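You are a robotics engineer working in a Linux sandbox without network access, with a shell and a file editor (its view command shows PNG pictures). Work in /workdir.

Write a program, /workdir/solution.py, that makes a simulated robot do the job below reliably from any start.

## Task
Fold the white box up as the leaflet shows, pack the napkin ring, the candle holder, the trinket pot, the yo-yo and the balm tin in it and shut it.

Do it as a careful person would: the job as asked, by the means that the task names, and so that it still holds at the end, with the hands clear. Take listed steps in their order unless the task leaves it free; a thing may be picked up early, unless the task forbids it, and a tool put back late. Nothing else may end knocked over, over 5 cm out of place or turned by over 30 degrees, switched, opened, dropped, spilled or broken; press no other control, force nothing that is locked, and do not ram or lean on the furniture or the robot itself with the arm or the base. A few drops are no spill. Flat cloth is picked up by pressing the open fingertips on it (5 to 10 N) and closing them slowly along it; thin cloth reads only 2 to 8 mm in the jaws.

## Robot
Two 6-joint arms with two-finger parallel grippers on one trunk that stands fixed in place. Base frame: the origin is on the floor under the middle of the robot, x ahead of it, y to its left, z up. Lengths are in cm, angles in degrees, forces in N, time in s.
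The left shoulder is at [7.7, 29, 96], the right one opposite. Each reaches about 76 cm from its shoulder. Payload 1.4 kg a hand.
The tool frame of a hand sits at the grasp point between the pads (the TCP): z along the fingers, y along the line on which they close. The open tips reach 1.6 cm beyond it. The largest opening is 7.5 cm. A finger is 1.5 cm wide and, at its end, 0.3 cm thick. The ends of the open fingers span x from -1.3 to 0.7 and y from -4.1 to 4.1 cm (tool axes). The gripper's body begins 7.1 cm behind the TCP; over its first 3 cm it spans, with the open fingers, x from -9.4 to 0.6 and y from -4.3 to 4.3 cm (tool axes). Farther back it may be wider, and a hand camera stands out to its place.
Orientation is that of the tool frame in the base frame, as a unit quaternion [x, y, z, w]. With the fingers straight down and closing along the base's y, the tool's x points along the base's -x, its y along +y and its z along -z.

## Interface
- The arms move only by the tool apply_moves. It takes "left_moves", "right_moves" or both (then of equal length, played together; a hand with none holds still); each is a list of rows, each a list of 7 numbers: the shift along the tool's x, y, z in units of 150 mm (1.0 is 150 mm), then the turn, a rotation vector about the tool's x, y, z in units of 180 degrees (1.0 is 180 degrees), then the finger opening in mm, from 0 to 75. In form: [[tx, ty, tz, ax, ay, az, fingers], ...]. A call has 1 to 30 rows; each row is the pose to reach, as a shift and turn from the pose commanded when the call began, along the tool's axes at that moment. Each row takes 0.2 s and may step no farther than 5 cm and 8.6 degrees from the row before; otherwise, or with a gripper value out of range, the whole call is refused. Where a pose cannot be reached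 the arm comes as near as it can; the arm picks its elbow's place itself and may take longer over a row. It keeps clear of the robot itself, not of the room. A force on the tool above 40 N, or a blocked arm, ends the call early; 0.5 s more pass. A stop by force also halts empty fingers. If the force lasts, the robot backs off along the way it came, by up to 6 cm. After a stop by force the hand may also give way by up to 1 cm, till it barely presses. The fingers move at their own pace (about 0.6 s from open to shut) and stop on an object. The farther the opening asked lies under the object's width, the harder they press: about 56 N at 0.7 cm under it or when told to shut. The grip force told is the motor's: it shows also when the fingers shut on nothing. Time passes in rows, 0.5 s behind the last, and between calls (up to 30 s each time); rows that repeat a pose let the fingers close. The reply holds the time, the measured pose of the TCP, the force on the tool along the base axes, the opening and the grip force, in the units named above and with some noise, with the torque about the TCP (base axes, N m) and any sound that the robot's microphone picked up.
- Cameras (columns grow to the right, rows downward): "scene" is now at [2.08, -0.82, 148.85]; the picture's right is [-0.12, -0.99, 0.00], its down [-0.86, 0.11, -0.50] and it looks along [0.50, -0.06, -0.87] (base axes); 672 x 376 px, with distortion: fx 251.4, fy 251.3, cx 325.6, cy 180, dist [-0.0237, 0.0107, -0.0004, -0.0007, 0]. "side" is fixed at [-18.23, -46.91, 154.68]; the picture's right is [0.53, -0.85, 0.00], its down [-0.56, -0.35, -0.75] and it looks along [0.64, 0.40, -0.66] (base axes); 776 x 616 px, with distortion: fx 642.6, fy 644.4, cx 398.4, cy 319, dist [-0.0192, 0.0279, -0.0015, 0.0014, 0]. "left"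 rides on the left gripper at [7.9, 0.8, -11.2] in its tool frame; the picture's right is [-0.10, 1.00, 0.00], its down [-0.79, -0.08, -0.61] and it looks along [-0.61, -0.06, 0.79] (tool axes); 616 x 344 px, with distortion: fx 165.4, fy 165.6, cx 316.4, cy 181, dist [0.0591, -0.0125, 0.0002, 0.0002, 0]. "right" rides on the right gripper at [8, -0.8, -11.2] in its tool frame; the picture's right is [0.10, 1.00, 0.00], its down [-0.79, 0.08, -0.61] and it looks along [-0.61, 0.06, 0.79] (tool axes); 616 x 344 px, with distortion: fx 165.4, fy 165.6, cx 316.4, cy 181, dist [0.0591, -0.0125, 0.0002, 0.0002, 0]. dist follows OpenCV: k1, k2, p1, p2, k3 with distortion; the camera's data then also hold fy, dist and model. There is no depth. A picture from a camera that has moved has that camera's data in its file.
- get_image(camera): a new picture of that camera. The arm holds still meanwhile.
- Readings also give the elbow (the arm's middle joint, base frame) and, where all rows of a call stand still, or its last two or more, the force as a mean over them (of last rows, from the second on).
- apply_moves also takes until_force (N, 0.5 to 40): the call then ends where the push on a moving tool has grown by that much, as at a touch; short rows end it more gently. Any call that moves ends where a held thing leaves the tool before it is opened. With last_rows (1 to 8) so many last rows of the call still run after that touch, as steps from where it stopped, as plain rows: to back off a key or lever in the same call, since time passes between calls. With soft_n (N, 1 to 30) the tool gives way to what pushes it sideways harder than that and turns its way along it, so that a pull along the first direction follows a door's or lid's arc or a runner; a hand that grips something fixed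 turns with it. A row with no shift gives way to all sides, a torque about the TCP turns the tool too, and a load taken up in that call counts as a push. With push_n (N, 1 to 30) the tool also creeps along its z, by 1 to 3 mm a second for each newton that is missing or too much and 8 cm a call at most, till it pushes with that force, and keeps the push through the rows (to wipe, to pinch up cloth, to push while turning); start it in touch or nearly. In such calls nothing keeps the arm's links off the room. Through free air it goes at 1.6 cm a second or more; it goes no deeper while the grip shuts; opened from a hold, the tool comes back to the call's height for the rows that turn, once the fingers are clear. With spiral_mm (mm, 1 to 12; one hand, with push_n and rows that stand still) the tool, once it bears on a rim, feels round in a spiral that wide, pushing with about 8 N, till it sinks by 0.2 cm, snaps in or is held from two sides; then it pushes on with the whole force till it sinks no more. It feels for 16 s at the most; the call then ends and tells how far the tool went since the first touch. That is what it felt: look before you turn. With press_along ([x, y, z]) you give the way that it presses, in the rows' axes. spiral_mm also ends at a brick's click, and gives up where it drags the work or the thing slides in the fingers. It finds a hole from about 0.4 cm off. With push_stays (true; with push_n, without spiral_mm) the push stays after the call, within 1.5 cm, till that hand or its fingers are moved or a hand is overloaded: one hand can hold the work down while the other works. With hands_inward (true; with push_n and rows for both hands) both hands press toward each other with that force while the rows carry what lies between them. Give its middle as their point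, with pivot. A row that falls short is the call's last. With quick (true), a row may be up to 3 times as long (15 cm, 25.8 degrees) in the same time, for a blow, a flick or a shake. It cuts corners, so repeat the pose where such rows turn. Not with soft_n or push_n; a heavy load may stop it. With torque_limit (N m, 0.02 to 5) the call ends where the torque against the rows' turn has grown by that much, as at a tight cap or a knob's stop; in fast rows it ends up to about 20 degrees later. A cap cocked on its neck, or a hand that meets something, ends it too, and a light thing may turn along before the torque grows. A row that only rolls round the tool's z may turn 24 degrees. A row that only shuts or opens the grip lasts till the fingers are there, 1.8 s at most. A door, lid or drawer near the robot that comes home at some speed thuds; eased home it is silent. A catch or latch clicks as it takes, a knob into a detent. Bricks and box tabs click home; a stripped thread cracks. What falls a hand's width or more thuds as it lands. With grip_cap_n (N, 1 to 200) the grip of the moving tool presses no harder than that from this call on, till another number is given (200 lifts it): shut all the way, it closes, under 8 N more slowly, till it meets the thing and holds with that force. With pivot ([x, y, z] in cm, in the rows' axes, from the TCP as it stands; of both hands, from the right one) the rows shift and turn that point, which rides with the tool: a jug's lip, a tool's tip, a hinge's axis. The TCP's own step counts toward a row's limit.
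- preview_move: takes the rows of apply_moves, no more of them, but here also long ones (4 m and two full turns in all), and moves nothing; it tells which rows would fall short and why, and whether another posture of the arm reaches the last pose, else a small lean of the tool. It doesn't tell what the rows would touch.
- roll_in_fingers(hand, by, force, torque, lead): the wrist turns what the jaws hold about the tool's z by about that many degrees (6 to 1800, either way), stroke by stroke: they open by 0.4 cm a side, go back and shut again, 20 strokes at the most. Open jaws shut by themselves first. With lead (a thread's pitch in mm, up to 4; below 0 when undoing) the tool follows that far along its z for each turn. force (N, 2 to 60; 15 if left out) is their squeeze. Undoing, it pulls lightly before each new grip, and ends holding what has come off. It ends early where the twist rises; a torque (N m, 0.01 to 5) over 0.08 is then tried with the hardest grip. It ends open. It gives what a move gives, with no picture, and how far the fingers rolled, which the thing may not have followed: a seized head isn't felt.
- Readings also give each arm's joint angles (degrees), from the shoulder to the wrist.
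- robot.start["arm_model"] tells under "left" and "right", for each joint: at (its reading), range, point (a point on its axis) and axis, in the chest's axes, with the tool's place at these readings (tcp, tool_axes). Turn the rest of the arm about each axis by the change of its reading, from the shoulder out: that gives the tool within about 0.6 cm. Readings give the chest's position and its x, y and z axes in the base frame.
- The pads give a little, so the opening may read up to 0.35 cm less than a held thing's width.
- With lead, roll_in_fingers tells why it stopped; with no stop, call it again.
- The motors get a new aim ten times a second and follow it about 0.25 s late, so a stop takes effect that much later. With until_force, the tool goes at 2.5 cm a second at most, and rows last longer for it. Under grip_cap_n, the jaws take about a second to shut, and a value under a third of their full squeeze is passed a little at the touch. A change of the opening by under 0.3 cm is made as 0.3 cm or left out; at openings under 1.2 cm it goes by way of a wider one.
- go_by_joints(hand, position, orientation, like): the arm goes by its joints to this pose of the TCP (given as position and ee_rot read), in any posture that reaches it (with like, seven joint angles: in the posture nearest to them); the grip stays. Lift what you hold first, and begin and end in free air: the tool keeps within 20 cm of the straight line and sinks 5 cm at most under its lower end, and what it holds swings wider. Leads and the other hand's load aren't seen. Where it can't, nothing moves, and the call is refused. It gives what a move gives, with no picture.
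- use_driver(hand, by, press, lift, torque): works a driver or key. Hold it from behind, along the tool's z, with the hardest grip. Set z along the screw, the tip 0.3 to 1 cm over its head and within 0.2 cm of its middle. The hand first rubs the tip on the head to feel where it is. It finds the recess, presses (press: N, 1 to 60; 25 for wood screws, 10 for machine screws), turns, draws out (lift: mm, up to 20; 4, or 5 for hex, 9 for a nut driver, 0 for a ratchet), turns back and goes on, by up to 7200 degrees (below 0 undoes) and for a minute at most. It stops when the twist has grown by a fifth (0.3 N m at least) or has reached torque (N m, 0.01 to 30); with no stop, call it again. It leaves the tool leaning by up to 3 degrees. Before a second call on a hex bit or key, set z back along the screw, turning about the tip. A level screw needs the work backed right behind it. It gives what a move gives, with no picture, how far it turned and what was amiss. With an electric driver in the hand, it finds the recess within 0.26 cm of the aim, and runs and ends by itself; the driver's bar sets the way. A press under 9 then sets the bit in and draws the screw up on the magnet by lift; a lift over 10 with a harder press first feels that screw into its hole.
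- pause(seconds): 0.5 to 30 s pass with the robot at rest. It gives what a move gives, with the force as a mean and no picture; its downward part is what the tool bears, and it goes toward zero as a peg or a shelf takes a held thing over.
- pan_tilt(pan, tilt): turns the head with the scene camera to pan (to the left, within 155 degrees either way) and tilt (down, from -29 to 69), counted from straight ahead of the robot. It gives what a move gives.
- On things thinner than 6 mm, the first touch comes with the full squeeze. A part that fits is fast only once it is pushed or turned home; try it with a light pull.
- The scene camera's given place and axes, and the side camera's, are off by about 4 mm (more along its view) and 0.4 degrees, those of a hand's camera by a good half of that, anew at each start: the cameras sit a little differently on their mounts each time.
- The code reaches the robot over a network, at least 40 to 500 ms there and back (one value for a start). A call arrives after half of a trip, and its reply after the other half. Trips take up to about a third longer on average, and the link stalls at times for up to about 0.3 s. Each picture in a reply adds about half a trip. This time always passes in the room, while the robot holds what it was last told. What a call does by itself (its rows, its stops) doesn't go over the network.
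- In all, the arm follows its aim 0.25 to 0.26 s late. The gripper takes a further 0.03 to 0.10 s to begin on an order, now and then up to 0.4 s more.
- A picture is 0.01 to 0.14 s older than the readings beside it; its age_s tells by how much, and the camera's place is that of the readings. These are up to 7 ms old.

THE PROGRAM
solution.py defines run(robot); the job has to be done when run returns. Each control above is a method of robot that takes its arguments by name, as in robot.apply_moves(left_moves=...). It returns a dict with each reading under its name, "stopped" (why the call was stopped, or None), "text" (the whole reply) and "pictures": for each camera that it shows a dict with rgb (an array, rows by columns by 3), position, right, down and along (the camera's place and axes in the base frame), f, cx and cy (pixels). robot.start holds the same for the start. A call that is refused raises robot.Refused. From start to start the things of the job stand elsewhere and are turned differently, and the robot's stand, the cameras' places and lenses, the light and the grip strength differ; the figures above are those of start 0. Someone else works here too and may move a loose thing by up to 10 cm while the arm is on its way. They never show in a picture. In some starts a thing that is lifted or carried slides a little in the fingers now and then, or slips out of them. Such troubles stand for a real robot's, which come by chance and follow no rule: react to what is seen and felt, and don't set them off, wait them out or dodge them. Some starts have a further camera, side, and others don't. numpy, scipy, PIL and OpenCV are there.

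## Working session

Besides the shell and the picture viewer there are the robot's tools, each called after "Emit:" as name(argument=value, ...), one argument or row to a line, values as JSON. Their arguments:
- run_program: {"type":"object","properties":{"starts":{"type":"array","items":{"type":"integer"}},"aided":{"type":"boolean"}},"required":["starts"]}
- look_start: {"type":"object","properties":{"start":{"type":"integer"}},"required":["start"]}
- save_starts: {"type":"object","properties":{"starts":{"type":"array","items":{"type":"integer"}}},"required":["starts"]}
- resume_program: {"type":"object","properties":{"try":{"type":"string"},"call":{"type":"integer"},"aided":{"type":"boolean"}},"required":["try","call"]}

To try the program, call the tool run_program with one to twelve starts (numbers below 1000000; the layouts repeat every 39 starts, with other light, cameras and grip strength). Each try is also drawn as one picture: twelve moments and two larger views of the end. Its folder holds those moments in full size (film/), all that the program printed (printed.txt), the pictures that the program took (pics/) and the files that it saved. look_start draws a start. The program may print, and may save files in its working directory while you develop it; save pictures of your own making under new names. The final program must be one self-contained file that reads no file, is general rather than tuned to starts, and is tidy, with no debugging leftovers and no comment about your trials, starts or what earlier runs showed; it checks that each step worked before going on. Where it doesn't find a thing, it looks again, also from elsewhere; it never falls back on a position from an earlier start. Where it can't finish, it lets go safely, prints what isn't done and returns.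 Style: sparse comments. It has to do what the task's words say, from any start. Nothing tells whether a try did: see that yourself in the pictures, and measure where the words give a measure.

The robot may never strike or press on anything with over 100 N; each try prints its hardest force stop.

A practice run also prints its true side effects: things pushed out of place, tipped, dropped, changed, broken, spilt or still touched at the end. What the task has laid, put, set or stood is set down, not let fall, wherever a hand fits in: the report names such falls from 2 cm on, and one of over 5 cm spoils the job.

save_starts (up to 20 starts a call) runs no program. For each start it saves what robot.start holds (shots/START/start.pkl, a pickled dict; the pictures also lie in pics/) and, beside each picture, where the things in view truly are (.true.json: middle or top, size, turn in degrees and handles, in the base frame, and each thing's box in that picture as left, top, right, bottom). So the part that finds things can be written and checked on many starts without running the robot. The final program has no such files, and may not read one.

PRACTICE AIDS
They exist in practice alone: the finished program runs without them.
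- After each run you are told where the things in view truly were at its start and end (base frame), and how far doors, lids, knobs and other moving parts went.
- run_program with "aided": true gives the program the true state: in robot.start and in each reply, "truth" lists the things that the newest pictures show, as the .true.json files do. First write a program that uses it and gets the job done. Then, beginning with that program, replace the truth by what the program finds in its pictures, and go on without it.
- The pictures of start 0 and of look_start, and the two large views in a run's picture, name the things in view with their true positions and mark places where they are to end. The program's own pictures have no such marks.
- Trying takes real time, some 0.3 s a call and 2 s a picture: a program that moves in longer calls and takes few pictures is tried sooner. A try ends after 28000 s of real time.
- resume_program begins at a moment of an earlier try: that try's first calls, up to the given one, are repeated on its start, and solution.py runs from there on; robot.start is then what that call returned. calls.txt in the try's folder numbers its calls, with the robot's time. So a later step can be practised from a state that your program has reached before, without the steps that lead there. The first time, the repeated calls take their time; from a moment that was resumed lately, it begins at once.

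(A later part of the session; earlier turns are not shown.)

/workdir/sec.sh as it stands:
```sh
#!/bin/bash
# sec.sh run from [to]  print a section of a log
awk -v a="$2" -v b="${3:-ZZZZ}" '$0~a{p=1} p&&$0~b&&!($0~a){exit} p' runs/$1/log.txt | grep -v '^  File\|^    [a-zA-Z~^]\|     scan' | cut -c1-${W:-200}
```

Emit:
run_program(
  starts=[5,35,4,15,21,0,28,36],
  aided=true,
)

```text
start 5: the program ran to its end; ended at 896 s after 540 calls; force stops 0; side effects: none; picture: runs/065_start5/film.png
truly, at the start (base frame, cm): white box middle [45.5, 24.2, 74.1], turned -16.0 degrees; napkin ring middle [59.8, 0.5, 75.0], turned 16.0 degrees; white box inside top [45.5, 24.4, 74.3], turned -16.0 degrees; candle holder middle [48.1, -11.8, 75.0], turned -8.0 degrees; trinket pot middle [36.4, -3.1, 75.1], turned -11.0 degrees; yo-yo middle [47.8, 0.9, 75.1], turned -77.0 degrees; balm tin middle [58.9, -11.1, 74.9], turned -9.0 degrees; white box left front ear middle [32.8, 17.0, 74.1], turned to -0.0 degrees (shut 90.0, open 0.0); white box wall top middle [41.8, 11.4, 74.1], turned to -0.0 degrees (shut 90.0, open 0.0); white box inner wall middle [41.0, 8.7, 74.1], turned to -0.0 degrees (shut 90.0, open 0.0); white box front wall middle [42.6, 14.2, 74.1], turned to -0.0 degrees (shut 90.0, open 0.0); white box left side middle [35.6, 27.1, 74.1], turned to -0.0 degrees (shut 90.0, open 0.0); white box right front ear middle [52.4, 11.3, 74.1], turned to -0.0 degrees (shut 90.0, open 0.0); white box left back ear middle [38.5, 37.1, 74.1], turned to 0.0 degrees (shut 90.0, open 0.0); white box right side middle [55.3, 21.4, 74.1], turned to -0.0 degrees (shut 90.0, open 0.0); white box back wall middle [48.4, 34.3, 74.1], turned to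 -0.0 degrees (shut 90.0, open 0.0)
truly, at the end (base frame, cm): white box middle [40.2, 18.7, 74.1], turned 2.0 degrees; napkin ring middle [53.8, -6.6, 75.0], turned 12.0 degrees; white box inside top [40.2, 18.8, 74.3], turned 2.0 degrees; candle holder middle [48.1, -11.8, 75.0], turned -8.0 degrees; trinket pot middle [36.0, -7.5, 75.1], turned -16.0 degrees; yo-yo middle [43.6, -6.3, 75.1], turned -82.0 degrees; balm tin middle [58.9, -11.1, 74.9], turned -9.0 degrees; white box left lid wing middle [30.3, 39.1, 74.2], turned to 0.1 degrees (shut 90.0, open 0.0); white box lid flap middle [39.1, 48.5, 74.2], turned to 0.1 degrees (shut 90.0, open 0.0); white box lid middle [39.5, 39.1, 74.2], turned to -0.0 degrees (shut 90.0, open 0.0); white box left back ear middle [29.6, 28.7, 74.2], turned to 0.1 degrees (shut 90.0, open 0.0); white box back wall middle [39.8, 29.1, 74.2], turned to 0.0 degrees (shut 90.0, open 0.0); white box right lid wing middle [48.6, 39.7, 74.2], turned to 0.4 degrees (shut 90.0, open 0.0); white box right back ear middle [49.9, 29.4, 74.9], turned to 0.1 degrees (shut 90.0, open 0.0); white box left side middle [30.0, 18.3, 74.2], turned to 0.2 degrees (shut 90.0, open 0.0); white box right side middle [50.3, 19.0, 74.9], turned to 17.0 degrees (shut 90.0, open 0.0)
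truly, parts that move: white box left front ear turns from 90 (shut) to 0 (open) degrees: -0 at the start, -0 to 0.3 on the way, 0.3 at the end; white box wall top turns from 90 (shut) to 0 (open) degrees: -0 at the start, -0.5 to 5.2 on the way, -0.3 at the end; white box inner wall turns from 90 (shut) to 0 (open) degrees: -0 at the start, -0 to 45.3 on the way, 18.3 at the end; white box front wall turns from 90 (shut) to 0 (open) degrees: -0 at the start, -0.3 to 0.3 on the way, 0.2 at the end; white box left side turns from 90 (shut) to 0 (open) degrees: -0 at the start, -0 to 0.2 on the way, 0.2 at the end; white box right front ear turns from 90 (shut) to 0 (open) degrees: -0 at the start, -0 to 0.2 on the way, 0.1 at the end; white box left back ear turns from 90 (shut) to 0 (open) degrees: 0 at the start, 0 to 0.2 on the way, 0.1 at the end; white box right side turns from 90 (shut) to 0 (open) degrees: -0 at the start, -0 to 48.1 on the way, 17 at the end
Stopped because the side L springs back. Not done: fold up the side L; fold up the side R; turn in the back ear L; turn in the back ear R; turn in the front ear L; turn in the front ear R; lock the front wall; pack the balm tin; pack the yo-yo; pack the candle holder; pack the napkin ring; pack the trinket pot; crease the flap; crease the wing R; crease the wing L; fold in the wing L; fold in the wing R; fold in the flap; shut the lid

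start 35: the program ran to its end; ended at 1132 s after 702 calls; force stops 0; side effects: none; picture: runs/065_start35/film.png
truly, at the start (base frame, cm): white box middle [41.3, 25.8, 74.1], turned -33.0 degrees; napkin ring middle [41.4, -11.1, 75.0], turned -156.0 degrees; white box inside top [41.4, 25.9, 74.3], turned -33.0 degrees; candle holder middle [45.5, 0.9, 75.0], turned 63.0 degrees; trinket pot middle [32.8, -0.2, 75.1], turned 132.0 degrees; yo-yo middle [31.9, -14.7, 75.1], turned -158.0 degrees; balm tin middle [41.6, -24.9, 74.9], turned -171.0 degrees; white box front wall middle [35.6, 17.0, 74.1], turned to -0.0 degrees (shut 90.0, open 0.0); white box wall top middle [34.0, 14.6, 74.1], turned to -0.0 degrees (shut 90.0, open 0.0); white box inner wall middle [32.4, 12.2, 74.1], turned to -0.0 degrees (shut 90.0, open 0.0); white box right front ear middle [44.1, 11.4, 74.1], turned to -0.0 degrees (shut 90.0, open 0.0); white box left front ear middle [27.0, 22.6, 74.1], turned to -0.0 degrees (shut 90.0, open 0.0); white box right side middle [49.9, 20.2, 74.1], turned to -0.0 degrees (shut 90.0, open 0.0); white box left side middle [32.8, 31.4, 74.1], turned to -0.0 degrees (shut 90.0, open 0.0); white box back wall middle [47.0, 34.5, 74.1], turned to -0.0 degrees (shut 90.0, open 0.0); white box right back ear middle [55.6, 28.9, 74.1], turned to 0.0 degrees (shut 90.0, open 0.0)
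truly, at the end (base frame, cm): white box middle [39.2, -2.3, 74.1], turned -3.0 degrees; napkin ring middle [35.2, -6.0, 75.3], turned -85.0 degrees; white box inside top [39.2, -2.1, 74.3], turned -3.0 degrees; candle holder middle [42.8, -5.8, 75.3], turned 115.0 degrees; trinket pot middle [39.4, -0.8, 75.4], turned 171.0 degrees; yo-yo middle [35.9, 2.9, 75.4], turned -118.0 degrees; balm tin middle [43.2, 2.4, 75.2], turned -94.0 degrees; white box wall top middle [38.8, -9.9, 79.3], turned to 83.9 degrees (shut 90.0, open 0.0); white box left front ear middle [34.0, -9.6, 76.7], turned to 89.6 degrees (shut 90.0, open 0.0); white box front wall middle [38.8, -10.2, 76.7], turned to 89.5 degrees (shut 90.0, open 0.0); white box inner wall middle [38.8, -9.5, 76.8], turned to 95.2 degrees (shut 90.0, open 0.0); white box lid flap middle [38.8, -9.0, 77.2], turned to 87.4 degrees (shut 90.0, open 0.0)
truly, parts that move: white box front wall turns from 90 (shut) to 0 (open) degrees: -0 at the start, -0.2 to 90.5 on the way, 89.5 at the end; white box wall top turns from 90 (shut) to 0 (open) degrees: -0 at the start, -1 to 89.5 on the way, 83.9 at the end; white box inner wall turns from 90 (shut) to 0 (open) degrees: -0 at the start, -0 to 126.6 on the way, 95.2 at the end; white box right front ear turns from 90 (shut) to 0 (open) degrees: -0 at the start, -73.7 to 165.3 on the way, 89.6 at the end; white box left front ear turns from 90 (shut) to 0 (open) degrees: -0 at the start, -64.5 to 165.6 on the way, 89.6 at the end; white box right side turns from 90 (shut) to 0 (open) degrees: -0 at the start, -0 to 159.7 on the way, 89.1 at the end; white box left side turns from 90 (shut) to 0 (open) degrees: -0 at the start, -0 to 156.8 on the way, 89.3 at the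 end; white box back wall turns from 90 (shut) to 0 (open) degrees: -0 at the start, -0.2 to 90.5 on the way, 87.5 at the end
Stopped because I cannot see the box. Not done: shut the lid

start 4: the program ran to its end; ended at 1121 s after 711 calls; force stops 0; side effects: none; picture: runs/065_start4/film.png
truly, at the start (base frame, cm): white box middle [44.5, 25.3, 74.1], turned 37.0 degrees; napkin ring middle [41.9, -13.8, 75.0], turned -27.0 degrees; white box inside top [44.4, 25.4, 74.3], turned 37.0 degrees; candle holder middle [55.2, -9.6, 75.0], turned -18.0 degrees; trinket pot middle [31.6, 4.7, 75.1], turned -36.0 degrees; yo-yo middle [39.9, 2.4, 75.1], turned -169.0 degrees; balm tin middle [29.6, -9.2, 74.9], turned -145.0 degrees; white box left side middle [36.3, 19.1, 74.1], turned to -0.0 degrees (shut 90.0, open 0.0); white box left back ear middle [30.0, 27.4, 74.1], turned to 0.0 degrees (shut 90.0, open 0.0); white box left front ear middle [42.7, 10.7, 74.1], turned to -0.0 degrees (shut 90.0, open 0.0); white box back wall middle [38.1, 33.6, 74.1], turned to -0.0 degrees (shut 90.0, open 0.0); white box front wall middle [50.8, 16.9, 74.1], turned to -0.0 degrees (shut 90.0, open 0.0); white box left lid wing middle [24.6, 36.2, 74.1], turned to 0.0 degrees (shut 90.0, open 0.0); white box wall top middle [52.6, 14.6, 74.1], turned to -0.0 degrees (shut 90.0, open 0.0); white box inner wall middle [54.3, 12.4, 74.1], turned to -0.0 degrees (shut 90.0, open 0.0); white box right side middle [52.6, 31.5, 74.1], turned to -0.0 degrees (shut 90.0, open 0.0)
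truly, at the end (base frame, cm): white box middle [39.0, -1.2, 74.1], turned 1.0 degrees; napkin ring middle [35.3, -5.6, 75.3], turned 39.0 degrees; white box inside top [39.0, -1.1, 74.3], turned 1.0 degrees; candle holder middle [42.7, -4.6, 75.3], turned 50.0 degrees; trinket pot middle [39.2, -0.3, 75.4], turned 1.0 degrees; yo-yo middle [35.3, 3.2, 75.4], turned -131.0 degrees; balm tin middle [42.7, 3.5, 75.2], turned -108.0 degrees; white box wall top middle [39.1, -8.8, 79.3], turned to 84.7 degrees (shut 90.0, open 0.0); white box left front ear middle [34.4, -8.9, 76.7], turned to 89.6 degrees (shut 90.0, open 0.0); white box front wall middle [39.1, -9.2, 76.7], turned to 89.5 degrees (shut 90.0, open 0.0)
truly, parts that move: white box left side turns from 90 (shut) to 0 (open) degrees: -0 at the start, -0 to 155.2 on the way, 89.3 at the end; white box left back ear turns from 90 (shut) to 0 (open) degrees: 0 at the start, -59.2 to 166 on the way, 89.5 at the end; white box left front ear turns from 90 (shut) to 0 (open) degrees: -0 at the start, -59.3 to 165.1 on the way, 89.6 at the end; white box back wall turns from 90 (shut) to 0 (open) degrees: -0 at the start, -0.2 to 90.5 on the way, 88.5 at the end; white box front wall turns from 90 (shut) to 0 (open) degrees: -0 at the start, -0.3 to 90.5 on the way, 89.5 at the end; white box left lid wing turns from 90 (shut) to 0 (open) degrees: 0 at the start, 0 to 172 on the way, 91.8 at the end; white box wall top turns from 90 (shut) to 0 (open) degrees: -0 at the start, -0.5 to 89.9 on the way, 84.7 at the end; white box inner wall turns from 90 (shut) to 0 (open) degrees: -0 at the start, -0 to 124.4 on the way, 94.5 at the end
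Stopped because I cannot see the box. Not done: shut the lid

start 15: the program ran to its end; ended at 111 s after 69 calls; force stops 0; side effects: none; picture: runs/065_start15/film.png
truly, at the start (base frame, cm): white box middle [37.4, 23.1, 74.1], turned 3.0 degrees; napkin ring middle [21.6, -7.1, 75.0], turned 51.0 degrees; white box inside top [37.4, 23.2, 74.3], turned 3.0 degrees; candle holder middle [20.7, -24.4, 75.0], turned -140.0 degrees; trinket pot middle [50.8, -7.1, 75.1], turned 106.0 degrees; yo-yo middle [32.3, -2.0, 75.1], turned -125.0 degrees; balm tin middle [34.9, -18.7, 74.9], turned -163.0 degrees; white box left front ear middle [27.7, 12.0, 74.1], turned to -0.0 degrees (shut 90.0, open 0.0); white box wall top middle [38.1, 9.7, 74.1], turned to -0.0 degrees (shut 90.0, open 0.0); white box front wall middle [37.9, 12.6, 74.1], turned to -0.0 degrees (shut 90.0, open 0.0); white box inner wall middle [38.2, 6.9, 74.1], turned to -0.0 degrees (shut 90.0, open 0.0); white box left side middle [27.2, 22.5, 74.1], turned to -0.0 degrees (shut 90.0, open 0.0); white box right front ear middle [48.1, 13.1, 74.1], turned to -0.0 degrees (shut 90.0, open 0.0); white box right side middle [47.6, 23.6, 74.1], turned to -0.0 degrees (shut 90.0, open 0.0); white box left back ear middle [26.6, 32.9, 74.1], turned to 0.0 degrees (shut 90.0, open 0.0); white box back wall middle [36.8, 33.5, 74.1], turned to -0.0 degrees (shut 90.0, open 0.0)
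truly, at the end (base frame, cm): white box middle [37.4, 23.1, 74.1], turned 3.0 degrees; napkin ring middle [21.6, -7.1, 75.0], turned 51.0 degrees; white box inside top [37.4, 23.2, 74.3], turned 3.0 degrees; candle holder middle [20.7, -24.4, 75.0], turned -140.0 degrees; trinket pot middle [50.8, -7.1, 75.1], turned 106.0 degrees; yo-yo middle [32.3, -2.0, 75.1], turned -125.0 degrees; balm tin middle [34.9, -18.7, 74.9], turned -163.0 degrees; white box left lid wing middle [27.1, 43.3, 74.1], turned to 0.0 degrees (shut 90.0, open 0.0); white box lid middle [36.3, 43.5, 74.1], turned to 0.0 degrees (shut 90.0, open 0.0); white box lid flap middle [35.8, 52.9, 74.1], turned to 0.0 degrees (shut 90.0, open 0.0); white box left back ear middle [26.6, 32.9, 74.1], turned to 0.0 degrees (shut 90.0, open 0.0); white box back wall middle [36.8, 33.5, 74.1], turned to -0.0 degrees (shut 90.0, open 0.0); white box right lid wing middle [45.4, 44.3, 74.1], turned to 0.0 degrees (shut 90.0, open 0.0); white box left side middle [27.2, 22.5, 74.1], turned to -0.0 degrees (shut 90.0, open 0.0); white box right back ear middle [47.0, 34.0, 74.1], turned to 0.0 degrees (shut 90.0, open 0.0); white box right side middle [47.6, 23.6, 74.1], turned to -0.0 degrees (shut 90.0, open 0.0)
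truly, parts that move: white box left front ear turns from 90 (shut) to 0 (open) degrees: -0 at the start, -0 to -0 on the way, -0 at the end; white box wall top turns from 90 (shut) to 0 (open) degrees: -0 at the start, -0 to -0 on the way, -0 at the end; white box front wall turns from 90 (shut) to 0 (open) degrees: -0 at the start, -0 to -0 on the way, -0 at the end; white box inner wall turns from 90 (shut) to 0 (open) degrees: -0 at the start, -0 to -0 on the way, -0 at the end; white box left side turns from 90 (shut) to 0 (open) degrees: -0 at the start, -0 to -0 on the way, -0 at the end; white box right front ear turns from 90 (shut) to 0 (open) degrees: -0 at the start, -0 to -0 on the way, -0 at the end; white box right side turns from 90 (shut) to 0 (open) degrees: -0 at the start, -0 to -0 on the way, -0 at the end; white box left back ear turns from 90 (shut) to 0 (open) degrees: 0 at the start, 0 to 0 on the way, 0 at the end
Stopped because the candle holder has moved. Not done: lay the blank out; crease the inner; crease the side R; crease the side L; fold up the side L; fold up the side R; turn in the back ear L; turn in the back ear R; turn in the front ear L; turn in the front ear R; lock the front wall; pack the balm tin; pack the yo-yo; pack the candle holder; pack the napkin ring; pack the trinket pot; crease the flap; crease the wing R; crease the wing L; fold in the wing L; fold in the wing R; fold in the flap; shut the lid

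start 21: the program ran to its end; ended at 1143 s after 766 calls; force stops 0; side effects: none; picture: runs/065_start21/film.png
truly, at the start (base frame, cm): white box middle [36.3, 14.7, 74.1], turned 39.0 degrees; napkin ring middle [22.3, -16.3, 75.0], turned 156.0 degrees; white box inside top [36.2, 14.8, 74.3], turned 39.0 degrees; candle holder middle [21.5, -6.8, 75.0], turned -133.0 degrees; trinket pot middle [19.8, 3.0, 75.1], turned 133.0 degrees; yo-yo middle [50.1, -10.5, 75.1], turned -111.0 degrees; balm tin middle [34.2, -8.6, 74.9], turned -2.0 degrees; white box left side middle [28.4, 8.2, 74.1], turned to -0.0 degrees (shut 90.0, open 0.0); white box left front ear middle [35.0, 0.1, 74.1], turned to -0.0 degrees (shut 90.0, open 0.0); white box front wall middle [42.9, 6.6, 74.1], turned to -0.0 degrees (shut 90.0, open 0.0); white box left back ear middle [21.8, 16.3, 74.1], turned to 0.0 degrees (shut 90.0, open 0.0); white box wall top middle [44.7, 4.3, 74.1], turned to -0.0 degrees (shut 90.0, open 0.0); white box back wall middle [29.6, 22.8, 74.1], turned to -0.0 degrees (shut 90.0, open 0.0); white box inner wall middle [46.5, 2.1, 74.1], turned to -0.0 degrees (shut 90.0, open 0.0); white box right side middle [44.2, 21.1, 74.1], turned to -0.0 degrees (shut 90.0, open 0.0); white box right front ear middle [50.8, 13.0, 74.1], turned to -0.0 degrees (shut 90.0, open 0.0)
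truly, at the end (base frame, cm): white box middle [38.2, -1.4, 74.1], turned 1.0 degrees; napkin ring middle [34.2, -5.6, 75.3], turned 171.0 degrees; white box inside top [38.2, -1.2, 74.3], turned 1.0 degrees; candle holder middle [41.9, -5.0, 75.3], turned -64.0 degrees; trinket pot middle [38.2, -0.1, 75.4], turned 173.0 degrees; yo-yo middle [34.3, 3.2, 75.4], turned -50.0 degrees; balm tin middle [41.6, 3.3, 75.2], turned 54.0 degrees; white box wall top middle [38.3, -9.0, 79.3], turned to 85.2 degrees (shut 90.0, open 0.0); white box left front ear middle [33.6, -9.1, 76.7], turned to 89.6 degrees (shut 90.0, open 0.0); white box front wall middle [38.3, -9.3, 76.7], turned to 89.5 degrees (shut 90.0, open 0.0); white box inner wall middle [38.3, -8.6, 76.8], turned to 94.0 degrees (shut 90.0, open 0.0)
truly, parts that move: white box left side turns from 90 (shut) to 0 (open) degrees: -0 at the start, -0 to 154.6 on the way, 89.1 at the end; white box left front ear turns from 90 (shut) to 0 (open) degrees: -0 at the start, -57.6 to 166 on the way, 89.6 at the end; white box front wall turns from 90 (shut) to 0 (open) degrees: -0 at the start, -0.4 to 90.5 on the way, 89.5 at the end; white box left back ear turns from 90 (shut) to 0 (open) degrees: 0 at the start, -57.6 to 164.5 on the way, 89.5 at the end; white box wall top turns from 90 (shut) to 0 (open) degrees: -0 at the start, -1.2 to 90.4 on the way, 85.2 at the end; white box back wall turns from 90 (shut) to 0 (open) degrees: -0 at the start, -0.2 to 90.5 on the way, 88 at the end; white box inner wall turns from 90 (shut) to 0 (open) degrees: -0 at the start, -0 to 126.6 on the way, 94 at the end; white box right side turns from 90 (shut) to 0 (open) degrees: -0 at the start, -0 to 159.6 on the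 way, 89.1 at the end
Stopped because I cannot see the box. Not done: shut the lid

start 0: the program ran to its end; ended at 1050 s after 667 calls; force stops 0; side effects: none; picture: runs/065_start0/film.png
truly, at the start (base frame, cm): white box middle [45.8, 22.2, 74.1], turned -25.0 degrees; napkin ring middle [34.7, -6.4, 75.0], turned -59.0 degrees; white box inside top [45.9, 22.3, 74.3], turned -25.0 degrees; candle holder middle [42.4, -19.1, 75.0], turned 174.0 degrees; trinket pot middle [59.0, -1.2, 75.1], turned 97.0 degrees; yo-yo middle [56.8, -10.9, 75.1], turned 91.0 degrees; balm tin middle [64.0, -11.3, 74.9], turned 112.0 degrees; white box left front ear middle [32.1, 17.1, 74.1], turned to -0.0 degrees (shut 90.0, open 0.0); white box inner wall middle [38.9, 7.5, 74.1], turned to -0.0 degrees (shut 90.0, open 0.0); white box wall top middle [40.1, 10.1, 74.1], turned to -0.0 degrees (shut 90.0, open 0.0); white box front wall middle [41.3, 12.7, 74.1], turned to -0.0 degrees (shut 90.0, open 0.0); white box left side middle [36.6, 26.6, 74.1], turned to -0.0 degrees (shut 90.0, open 0.0); white box right front ear middle [50.5, 8.3, 74.1], turned to -0.0 degrees (shut 90.0, open 0.0); white box right side middle [55.1, 17.8, 74.1], turned to -0.0 degrees (shut 90.0, open 0.0); white box left back ear middle [41.1, 36.0, 74.1], turned to 0.0 degrees (shut 90.0, open 0.0); white box back wall middle [50.4, 31.6, 74.1], turned to -0.0 degrees (shut 90.0, open 0.0)
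truly, at the end (base frame, cm): white box middle [39.1, -2.3, 74.1], turned -4.0 degrees; napkin ring middle [35.0, -6.1, 75.3], turned -25.0 degrees; white box inside top [39.1, -2.1, 74.3], turned -4.0 degrees; candle holder middle [42.7, -6.0, 75.3], turned -117.0 degrees; trinket pot middle [39.1, -1.2, 75.4], turned 155.0 degrees; yo-yo middle [36.1, 2.7, 75.4], turned 155.0 degrees; balm tin middle [43.0, 2.4, 75.2], turned -179.0 degrees; white box wall top middle [38.5, -9.9, 79.3], turned to 85.3 degrees (shut 90.0, open 0.0); white box left front ear middle [33.8, -9.5, 76.7], turned to 89.6 degrees (shut 90.0, open 0.0); white box front wall middle [38.5, -10.2, 76.7], turned to 89.5 degrees (shut 90.0, open 0.0)
truly, parts that move: white box left front ear turns from 90 (shut) to 0 (open) degrees: -0 at the start, -69.8 to 165.9 on the way, 89.6 at the end; white box inner wall turns from 90 (shut) to 0 (open) degrees: -0 at the start, -0 to 127 on the way, 93.9 at the end; white box wall top turns from 90 (shut) to 0 (open) degrees: -0 at the start, -1.6 to 91.2 on the way, 85.3 at the end; white box front wall turns from 90 (shut) to 0 (open) degrees: -0 at the start, -0.2 to 90.5 on the way, 89.5 at the end; white box left side turns from 90 (shut) to 0 (open) degrees: -0 at the start, -0 to 158.7 on the way, 89.3 at the end; white box right front ear turns from 90 (shut) to 0 (open) degrees: -0 at the start, -68.4 to 165.6 on the way, 89.6 at the end; white box right side turns from 90 (shut) to 0 (open) degrees: -0 at the start, -0 to 158.5 on the way, 89.2 at the end; white box left back ear turns from 90 (shut) to 0 (open) degrees: 0 at the start, -69.8 to 164.2 on the way, 89.5 at the end
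The box is folded, packed and shut.

start 28: the program ran to its end; ended at 1299 s after 735 calls; force stops 1, the hardest at 40 N; side effects: none; picture: runs/065_start28/film.png
truly, at the start (base frame, cm): white box middle [40.3, 21.9, 74.1], turned 8.0 degrees; napkin ring middle [40.8, -13.0, 75.0], turned -77.0 degrees; white box inside top [40.3, 22.1, 74.3], turned 8.0 degrees; candle holder middle [39.6, -25.4, 75.0], turned 97.0 degrees; trinket pot middle [32.2, -9.9, 75.1], turned 38.0 degrees; yo-yo middle [55.7, -17.6, 75.1], turned -125.0 degrees; balm tin middle [47.3, -5.2, 74.9], turned -77.0 degrees; white box left front ear middle [31.6, 10.2, 74.1], turned to -0.0 degrees (shut 90.0, open 0.0); white box left side middle [30.2, 20.6, 74.1], turned to -0.0 degrees (shut 90.0, open 0.0); white box front wall middle [41.7, 11.6, 74.1], turned to -0.0 degrees (shut 90.0, open 0.0); white box wall top middle [42.1, 8.7, 74.1], turned to -0.0 degrees (shut 90.0, open 0.0); white box inner wall middle [42.5, 5.9, 74.1], turned to -0.0 degrees (shut 90.0, open 0.0); white box left back ear middle [28.8, 30.9, 74.1], turned to 0.0 degrees (shut 90.0, open 0.0); white box back wall middle [38.9, 32.3, 74.1], turned to -0.0 degrees (shut 90.0, open 0.0); white box right front ear middle [51.8, 12.9, 74.1], turned to -0.0 degrees (shut 90.0, open 0.0); white box right side middle [50.4, 23.3, 74.1], turned to -0.0 degrees (shut 90.0, open 0.0)
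truly, at the end (base frame, cm): white box middle [39.6, -1.5, 74.1], turned -1.0 degrees; napkin ring middle [35.7, -5.1, 75.3], turned -23.0 degrees; white box inside top [39.6, -1.3, 74.3], turned -1.0 degrees; candle holder middle [43.2, -5.1, 75.3], turned -169.0 degrees; trinket pot middle [40.0, 0.0, 75.4], turned 76.0 degrees; yo-yo middle [36.0, 3.2, 75.4], turned -55.0 degrees; balm tin middle [43.2, 3.3, 75.2], turned -23.0 degrees; white box wall top middle [39.4, -9.1, 79.3], turned to 84.5 degrees (shut 90.0, open 0.0); white box front wall middle [39.4, -9.4, 76.7], turned to 89.5 degrees (shut 90.0, open 0.0); white box inner wall middle [39.4, -8.7, 76.8], turned to 94.7 degrees (shut 90.0, open 0.0); white box lid flap middle [39.4, -8.3, 76.8], turned to 87.6 degrees (shut 90.0, open 0.0); white box left front ear middle [34.7, -9.0, 76.7], turned to 89.6 degrees (shut 90.0, open 0.0); white box right front ear middle [44.2, -9.2, 76.7], turned to 89.6 degrees (shut 90.0, open 0.0); white box lid middle [39.6, -0.9, 79.1], turned to 92.4 degrees (shut 90.0, open 0.0); white box left lid wing middle [32.5, -1.0, 77.1], turned to 92.7 degrees (shut 90.0, open 0.0); white box right lid wing middle [46.7, -1.4, 77.1], turned to 94.3 degrees (shut 90.0, open 0.0)
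truly, parts that move: white box left front ear turns from 90 (shut) to 0 (open) degrees: -0 at the start, -63.1 to 166.4 on the way, 89.6 at the end; white box left side turns from 90 (shut) to 0 (open) degrees: -0 at the start, -0 to 156.9 on the way, 89.4 at the end; white box front wall turns from 90 (shut) to 0 (open) degrees: -0 at the start, -0.3 to 90.5 on the way, 89.5 at the end; white box wall top turns from 90 (shut) to 0 (open) degrees: -0 at the start, -0.7 to 91.5 on the way, 84.5 at the end; white box inner wall turns from 90 (shut) to 0 (open) degrees: -0 at the start, -0 to 126.6 on the way, 94.7 at the end; white box left back ear turns from 90 (shut) to 0 (open) degrees: 0 at the start, -63.1 to 166.3 on the way, 89.5 at the end; white box back wall turns from 90 (shut) to 0 (open) degrees: -0 at the start, -1 to 90.5 on the way, 88.9 at the end; white box right front ear turns from 90 (shut) to 0 (open) degrees: -0 at the start, -73.3 to 166.2 on the way, 89.6 at the end
CRASH

start 36: the program ran to its end; ended at 127 s after 68 calls; force stops 0; side effects: none; picture: runs/065_start36/film.png
truly, at the start (base frame, cm): white box middle [39.5, 23.9, 74.1], turned 10.0 degrees; napkin ring middle [22.1, -7.5, 75.0], turned -122.0 degrees; white box inside top [39.4, 24.0, 74.3], turned 10.0 degrees; candle holder middle [41.7, -16.4, 75.0], turned -67.0 degrees; trinket pot middle [32.5, -6.2, 75.1], turned -87.0 degrees; yo-yo middle [26.6, -20.5, 75.1], turned 114.0 degrees; balm tin middle [24.2, -0.2, 74.9], turned 173.0 degrees; white box left front ear middle [31.2, 11.8, 74.1], turned to -0.0 degrees (shut 90.0, open 0.0); white box left side middle [29.4, 22.1, 74.1], turned to -0.0 degrees (shut 90.0, open 0.0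); white box front wall middle [41.2, 13.5, 74.1], turned to -0.0 degrees (shut 90.0, open 0.0); white box wall top middle [41.7, 10.7, 74.1], turned to -0.0 degrees (shut 90.0, open 0.0); white box inner wall middle [42.2, 7.9, 74.1], turned to -0.0 degrees (shut 90.0, open 0.0); white box left back ear middle [27.7, 32.4, 74.1], turned to 0.0 degrees (shut 90.0, open 0.0); white box right front ear middle [51.3, 15.2, 74.1], turned to -0.0 degrees (shut 90.0, open 0.0); white box back wall middle [37.7, 34.2, 74.1], turned to -0.0 degrees (shut 90.0, open 0.0); white box right side middle [49.5, 25.6, 74.1], turned to -0.0 degrees (shut 90.0, open 0.0)
truly, at the end (base frame, cm): white box middle [39.5, 23.9, 74.1], turned 10.0 degrees; napkin ring middle [22.1, -7.5, 75.0], turned -122.0 degrees; white box inside top [39.4, 24.0, 74.3], turned 10.0 degrees; candle holder middle [41.7, -16.4, 75.0], turned -67.0 degrees; trinket pot middle [32.5, -6.2, 75.1], turned -87.0 degrees; yo-yo middle [26.6, -20.5, 75.1], turned 114.0 degrees; balm tin middle [24.2, -0.2, 74.9], turned 173.0 degrees; white box left lid wing middle [26.9, 42.8, 74.1], turned to 0.0 degrees (shut 90.0, open 0.0); white box lid middle [36.0, 44.0, 74.1], turned to 0.0 degrees (shut 90.0, open 0.0); white box lid flap middle [34.4, 53.3, 74.1], turned to 0.0 degrees (shut 90.0, open 0.0); white box left back ear middle [27.7, 32.4, 74.1], turned to 0.0 degrees (shut 90.0, open 0.0); white box back wall middle [37.7, 34.2, 74.1], turned to -0.0 degrees (shut 90.0, open 0.0); white box right lid wing middle [45.0, 45.8, 74.1], turned to 0.0 degrees (shut 90.0, open 0.0); white box right back ear middle [47.8, 35.8, 74.1], turned to 0.0 degrees (shut 90.0, open 0.0); white box left side middle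 [29.4, 22.1, 74.1], turned to -0.0 degrees (shut 90.0, open 0.0); white box right side middle [49.5, 25.6, 74.1], turned to -0.0 degrees (shut 90.0, open 0.0)
truly, parts that move: white box left front ear turns from 90 (shut) to 0 (open) degrees: -0 at the start, -0 to -0 on the way, -0 at the end; white box left side turns from 90 (shut) to 0 (open) degrees: -0 at the start, -0 to -0 on the way, -0 at the end; white box front wall turns from 90 (shut) to 0 (open) degrees: -0 at the start, -0 to -0 on the way, -0 at the end; white box wall top turns from 90 (shut) to 0 (open) degrees: -0 at the start, -0 to -0 on the way, -0 at the end; white box inner wall turns from 90 (shut) to 0 (open) degrees: -0 at the start, -0 to -0 on the way, -0 at the end; white box left back ear turns from 90 (shut) to 0 (open) degrees: 0 at the start, 0 to 0 on the way, 0 at the end; white box right front ear turns from 90 (shut) to 0 (open) degrees: -0 at the start, -0 to -0 on the way, -0 at the end; white box back wall turns from 90 (shut) to 0 (open) degrees: -0 at the start, -0 to -0 on the way, -0 at the end
Stopped because the napkin ring has moved. Not done: lay the blank out; crease the inner; crease the side R; crease the side L; fold up the side L; fold up the side R; turn in the back ear L; turn in the back ear R; turn in the front ear L; turn in the front ear R; lock the front wall; pack the balm tin; pack the yo-yo; pack the candle holder; pack the napkin ring; pack the trinket pot; crease the flap; crease the wing R; crease the wing L; fold in the wing L; fold in the wing R; fold in the flap; shut the lid
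```

```bash
cd /workdir; for s in 5 35 4 21 0 28 15 36; do echo "### $s"; grep -E -B0 'FAILED|!!|Error|END' runs/065_start$s/log.txt | grep -v 'left the tool' | cut -c1-150 | uniq -c; done; for s in 35 0 28; do W=130 ./sec.sh 065_start$s '== press' | head -16; done
```

```text
### 5
      1   FAILED Failed('the side L springs back')
      1 --
      1   FAILED Failed('the side L springs back')
      1 --
      1   FAILED Failed('the side L springs back')
      1 --
      1   FAILED Failed('the side L springs back')
      1 --
      1   FAILED Failed('the side L springs back')
      1 END real 1242 cpu 27
### 35
      1 --
      1   FAILED Moved('the napkin ring is not in the fingers')
      1 --
      1   FAILED Failed('the lid does not stay shut')
      1 --
      1   FAILED Failed('I cannot see the box')
      1 --
      1   FAILED Failed('I cannot see the box')
      1 --
      1   FAILED Failed('I cannot see the box')
      1 --
      1   FAILED Failed('I cannot see the box')
      1 END real 1562 cpu 30
### 4
      1   FAILED Moved('the yo-yo is not in the fingers')
      3 --
      1   FAILED Failed('the lid does not stay shut')
      1 --
      1   FAILED Failed('I cannot see the box')
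      1 --
      1   FAILED Failed('I cannot see the box')
      1 --
      1   FAILED Failed('I cannot see the box')
      1 --
      1   FAILED Failed('I cannot see the box')
      1 END real 1569 cpu 30
### 21
      2 --
      1   FAILED Failed('the lid does not stay shut')
      1 --
      1   FAILED Failed('I cannot see the box')
      1 --
      1   FAILED Failed('I cannot see the box')
      1 --
      1   FAILED Failed('I cannot see the box')
      1 --
      1   FAILED Failed('I cannot see the box')
      1 END real 1548 cpu 33
### 0
      1 --
      1 END real 1497 cpu 23
### 28
      1 --
      1   FAILED Moved('the candle holder is not in the fingers')
      1 --
      1   !! stopped in row 2 (left hand): the force on the tool passed its limit at 40 N (the readings are from after the stop); the commanded pose is now th
      1   FAILED Blocked('stopped in row 2 (left hand): the force on the tool passed its limit at 40 N (the readings are from after the stop); the commanded p
      1 --
      1   FAILED Failed('the flap is not in the fingers')
      1 --
      1   FAILED Failed('the lid does not stay shut')
      1 --
      1   FAILED Failed('the lid does not stay shut')
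      1 --
      1   FAILED Failed('the lid does not stay shut')
      1 --
      1   FAILED Failed('the lid does not stay shut')
      1 --
      1     if s.fails>globals().get('MAXFAIL',6): raise RuntimeError('too many failures')
      1 --
      1 RuntimeError: too many failures
      1 --
      1 END real 1587 cpu 30
### 15
      1   FAILED Moved('the candle holder has moved')
      1 --
      1   FAILED Moved('the candle holder has moved')
      1 --
      1   FAILED Moved('the candle holder has moved')
      1 --
      1   FAILED Moved('the candle holder has moved')
      1 --
      1   FAILED Moved('the candle holder has moved')
      1 END real 132 cpu 9
### 36
      1   FAILED Moved('the napkin ring has moved')
      1 --
      1   FAILED Moved('the napkin ring has moved')
      1 --
      1   FAILED Moved('the napkin ring has moved')
      1 --
      1   FAILED Moved('the napkin ring has moved')
      1 --
      1   FAILED Moved('the napkin ring has moved')
      1 END real 148 cpu 9
== press #667 t=1077 real=1512
     pressed back 87.5 lid 92.0 flap 87.6 | l [0.05 5.6  4.76] e[ 0.05 -0.01 -0.2 ] F[-0.4, 0.0, 1.7] w5.32 0.2 | r [ 0.16 -5.36  
     lid (0, 0) 0.53 230 5 3
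     lid (16, 2) 0.56 224 16 2
     lid (40, 8) 0.54 229 43 10
     lid (55, 20) 0.58 234 52 19
     lid (65, 35) 0.7 249 77 27
     lid (78, 45) 0.77 257 82 37
     lid (90, 58) 0.71 177 86 62
     lid (90, 70) 0.77 168 84 73
     lid (90, 81) 0.84 209 87 80
     lid (90, 90) 0.82 187 87 90
   lid 87.06384164803497 80.32130265062794 87.5 92.3
  FAILED Failed('the lid does not stay shut')
  poor look ('scene',) 0.92 71 [0.01 0.04 0.37]
  find 0.91 [39.54 -2.4  74.  ] -2.7
== press #656 t=1028 real=1476
     pressed back 87.6 lid 92.4 flap 87.3 | l [-0.14  5.29  4.79] e[-0.14 -0.31 -0.17] F[-0.4, 1.9, 2.7] w5.21 1.0 | r [-0.18 -5.3
     lid (0, 0) 0.52 229 6 4
     lid (16, 2) 0.51 224 13 0
     lid (40, 8) 0.51 225 40 8
     lid (55, 20) 0.52 224 53 21
     lid (65, 35) 0.62 218 80 30
     lid (78, 45) 0.7 235 85 40
     lid (90, 58) 0.76 194 87 59
     lid (90, 70) 0.84 182 87 70
     lid (90, 81) 0.8 167 86 76
     lid (90, 90) 0.85 197 88 90
   lid 87.59468392940757 89.9960069643947 87.6 92.5
END real 1497 cpu 23
== press #678 t=1185 real=1501
     pressed back 88.9 lid 92.0 flap 88.0 | l [-0.13  5.69  4.64] e[-0.13  0.08 -0.32] F[-3.0, 2.1, 1.8] w5.32 0.0 | r [-0.19 -5.2
     lid (0, 0) 0.5 228 5 3
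     lid (16, 2) 0.55 229 19 4
     lid (40, 8) 0.53 230 44 11
     lid (55, 20) 0.52 228 51 19
     lid (65, 35) 0.67 244 85 29
     lid (78, 45) 0.72 236 87 40
     lid (90, 58) 0.74 180 89 59
     lid (90, 70) 0.83 175 88 70
     lid (90, 81) 0.93 191 89 81
     lid (90, 90) 0.84 197 89 90
   lid 89.31158929157863 80.99652941730625 88.9 92.2
  FAILED Failed('the lid does not stay shut')
   #694 look s 0.96/75 moved 0.42 [39.21 -1.41] -1.1 err [-0.39  0.09] -0.1 | back 88 (88.9)
     lid (0, 0) 0.51 233 4 3
```

```bash
cd /workdir && W=190 ./sec.sh 065_start5 '== pry side L' | head -40; W=170 ./sec.sh 065_start15 '== pick' | head -14;  W=170 ./sec.sh 065_start36 '== pick' | head -14
```

```text
== pry side L #162 t=263 real=370
   #165 look l 0.99/67 moved 0.81 [38.64 18.76] 1.4 err [-1.56  0.36] 1.4 | side L 22 (0.1)
== steady right 4 -2 #167 t=271 real=377
   #169 look r 0.71/121 moved 0.51 [38.61 19.12] 0.8 err [-1.59  0.72] 0.8
     holds | r [ 3.63 -2.5  -0.24] e[-0.37 -0.5  -0.99] F[-3.2, -5.7, 28.0] w0.0 39.6 
== sweep side L #172 t=281 real=388
  poor look ('left',) 0.95 21 [0.07 0.19 0.97]
   #175 look s l 0.99/77 moved 0.32 [38.88 19.07] 0.6 err [-1.42  0.57] 0.6 | side L 2 (0.1)
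     15 est 50 f 6.1 side L 0.1 | l [-11.28  -0.26   2.05] e[ 1.76 -0.26  0.32] F[-0.3, -1.2, -1.0] w0.0 39.5 
     55 est 72 f 6.5 side L 0.1 | l [-9.58 -0.01  4.89] e[ 1.47 -0.01  0.49] F[3.3, 0.2, -1.4] w0.0 40.1 
     77 est 90 f 5.0 side L 0.1 | l [-8.05  0.06  5.61] e[1.23 0.06 0.58] F[-3.1, -0.5, 1.1] w0.0 39.9 
     95 est 108 f 5.0 side L 0.1 | l [-6.44  0.2   5.43] e[1.25 0.2  0.45] F[-3.9, -0.9, 2.3] w0.0 39.8 
     113 est 125 f 5.0 side L 0.1 | l [-5.04  0.19  4.89] e[1.08 0.19 0.38] F[-3.0, -0.6, 1.3] w0.0 39.9 
     130 est 140 f 5.3 side L 0.1 | l [-4.12  0.29  3.85] e[0.61 0.29 0.03] F[-2.9, 0.0, 1.5] w0.0 40.1 
     145 est 157 f 5.9 side L 0.1 | l [-3.31  0.47  2.86] e[ 0.49  0.47 -0.12] F[-2.9, 0.2, 1.8] w0.0 39.8 
  poor look ('left',) 0.99 68 [0.01 0.21 0.07]
   #189 look s l 0.99/160 moved 0.20 [38.95 19.24] 0.7 err [-1.45  0.54] 0.7 | side L 2 (0.1) | front ear L -2 (-0.0) | back ear L 1 (0.2)
== sweep side L #190 t=309 real=435
  poor look ('left',) 0.97 36 [0.07 0.16 0.79]
   #193 look s l 0.99/95 moved 0.04 [38.96 19.22] 0.8 err [-1.44  0.52] 0.8 | side L 2 (0.1) | front ear L -0 (-0.0) | back ear L -60 (0.2)
     15 est 49 f 6.1 side L 0.1 | l [-11.32  -0.27   2.13] e[ 1.73 -0.27  0.41] F[0.9, -0.4, -2.8] w0.0 40.0 
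     54 est 73 f 6.5 side L 0.1 | l [-9.49  0.08  4.75] e[1.59 0.08 0.41] F[3.3, 0.3, -1.9] w0.0 40.0 
     78 est 92 f 5.0 side L 0.1 | l [-7.83  0.07  5.62] e[1.36 0.07 0.56] F[-1.8, -0.2, 0.4] w0.0 40.0 
     97 est 113 f 5.0 side L 0.1 | l [-6.02  0.09  5.48] e[1.45 0.09 0.51] F[-3.2, 0.4, 0.5] w0.0 40.1 
     118 est 131 f 5.0 side L 0.1 | l [-4.64  0.29  4.53] e[1.07 0.29 0.19] F[-3.1, 0.5, 0.7] w0.0 40.2 
     136 est 148 f 5.5 side L 0.1 | l [-3.66  0.37  3.49] e[0.67 0.37 0.  ] F[-1.6, 0.3, 2.1] w0.0 40.1 
     153 est 169 f 6.2 side L 0.1 | l [-3.02  0.39  2.08] e[ 0.32  0.39 -0.25] F[-1.9, 0.3, 2.7] w0.0 40.0 
  poor look ('left',) 0.99 67 [0.01 0.2  0.08]
   #207 look s l 0.99/157 moved 0.23 [39.07 19.38] 1.0 err [-1.33  0.58] 1.0 | side L -1 (0.1) | front ear L 0 (-0.0) | back ear L -15 (0.2)
== sweep side L #208 t=337 real=475
  poor look ('left',) 0.97 35 [0.07 0.17 0.8 ]
   #211 look s l 0.99/93 moved 0.05 [39.04 19.37] 1.0 err [-1.36  0.57] 1.0 | side L 2 (0.1) | front ear L -0 (-0.0) | back ear L -60 (0.2)
     15 est 49 f 6.1 side L 0.1 | l [-11.31  -0.25   2.22] e[ 1.73 -0.25  0.48] F[1.1, -0.1, -3.3] w0.0 39.8 
     54 est 71 f 6.5 side L 0.1 | l [-9.64  0.11  4.94] e[1.44 0.11 0.62] F[3.1, 0.0, -1.4] w0.0 39.9 
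     76 est 91 f 5.0 side L 0.1 | l [-7.93  0.1   5.63] e[1.41 0.1  0.71] F[0.0, 0.6, 1.2] w0.0 40.1 
     96 est 110 f 5.0 side L 0.1 | l [-6.21  0.15  5.34] e[1.35 0.15 0.48] F[-3.6, -1.0, 0.4] w0.0 40.2 
     115 est 131 f 5.0 side L 0.1 | l [-4.64  0.2   4.85] e[1.25 0.2  0.47] F[-2.9, 0.2, 1.0] w0.0 40.1 
     136 est 147 f 5.5 side L 0.1 | l [-3.75  0.39  3.55] e[0.57 0.39 0.1 ] F[-3.1, 1.0, 1.7] w0.0 40.3 
     152 est 162 f 6.1 side L 0.1 | l [-3.18  0.49  2.24] e[ 0.25  0.49 -0.19] F[-2.7, 0.1, 2.7] w0.0 40.0 
     167 est 175 f 6.7 side L 0.1 | l [-3.04  0.54  0.85] e[-0.2   0.54 -0.38] F[-2.8, -0.3, 2.2] w0.0 40.0 
== pick candle holder right 21 -37 #21 t=34 real=43
   #23 right candle holder [ 18.36 -24.38  74.  ] 0.75 err [-2.34  0.02] in box [-19.16 -46.56   0.9 ] tilt 0
  FAILED Moved('the candle holder has moved')
   #30 look s 1.00/300 moved 0.02 [37.19 22.62] 2.1 err [-0.21 -0.48] -0.9
   #31 scene balm tin [ 34.24 -19.24  74.  ] 0.89 err [-0.66 -0.54] in box [ -4.68 -41.61   0.8 ] tilt 0
   #31 scene yo-yo [31.66 -2.42 74.  ] 0.88 err [-0.64 -0.42] in box [ -6.41 -24.8    1.  ] tilt 0
   #31 scene candle holder [ 20.24 -24.58  74.  ] 0.58 err [-0.46 -0.18] in box [-19.16 -46.56   0.9 ] tilt 0
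   #31 scene napkin ring [21.   -7.34 74.  ] 0.75 err [-0.6  -0.24] in box [-17.36 -29.33   0.9 ] tilt 0
   #31 scene trinket pot [49.74 -7.76 74.  ] 0.76 err [-1.06 -0.66] in box [ 11.8  -30.86   1.  ] tilt 0
== pick candle holder right 21 -37 #31 t=49 real=63
   #33 right candle holder [ 18.36 -24.38  74.  ] 0.74 err [-2.34  0.02] in box [-19.16 -46.56   0.9 ] tilt 0
  FAILED Moved('the candle holder has moved')
   #40 look s 1.00/300 moved 0.01 [37.19 22.62] 2.1 err [-0.21 -0.48] -0.9
   #41 scene balm tin [ 34.24 -19.24  74.  ] 0.89 err [-0.66 -0.54] in box [ -4.68 -41.61   0.8 ] tilt 0
== pick napkin ring left -157 47 #20 t=29 real=39
   #22 left napkin ring [19.72 -9.32 74.  ] 0.64 err [-2.38 -1.82] in box [-22.59 -27.9    0.9 ] tilt 0
  FAILED Moved('the napkin ring has moved')
   #29 look s 1.00/301 moved 0.01 [39.65 23.41] 9.0 err [ 0.15 -0.49] -1.0
   #30 scene balm tin [24.42 -0.5  74.  ] 0.52 err [ 0.22 -0.3 ] in box [-19.25 -21.08   0.8 ] tilt 0
   #30 scene yo-yo [ 26.26 -20.92  74.  ] 0.84 err [-0.34 -0.42] in box [-20.41 -41.49   1.  ] tilt 0
   #30 scene candle holder [ 41.66 -17.    74.  ] 0.83 err [-0.04 -0.6 ] in box [ -4.83 -40.07   0.9 ] tilt 0
   #30 scene napkin ring [21.84 -7.84 74.  ] 0.77 err [-0.26 -0.34] in box [-22.59 -27.9    0.9 ] tilt 0
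   #30 scene trinket pot [32.24 -6.66 74.  ] 0.84 err [-0.26 -0.46] in box [-12.12 -28.43   1.  ] tilt 0
== pick napkin ring left -157 47 #30 t=49 real=63
   #32 left napkin ring [19.8  -9.24 74.  ] 0.69 err [-2.3  -1.74] in box [-22.59 -27.9    0.9 ] tilt 0
  FAILED Moved('the napkin ring has moved')
   #39 look s 1.00/301 moved 0.01 [39.65 23.41] 9.1 err [ 0.15 -0.49] -0.9
   #40 scene balm tin [24.42 -0.58 74.  ] 0.51 err [ 0.22 -0.38] in box [-19.25 -21.08   0.8 ] tilt 0
```

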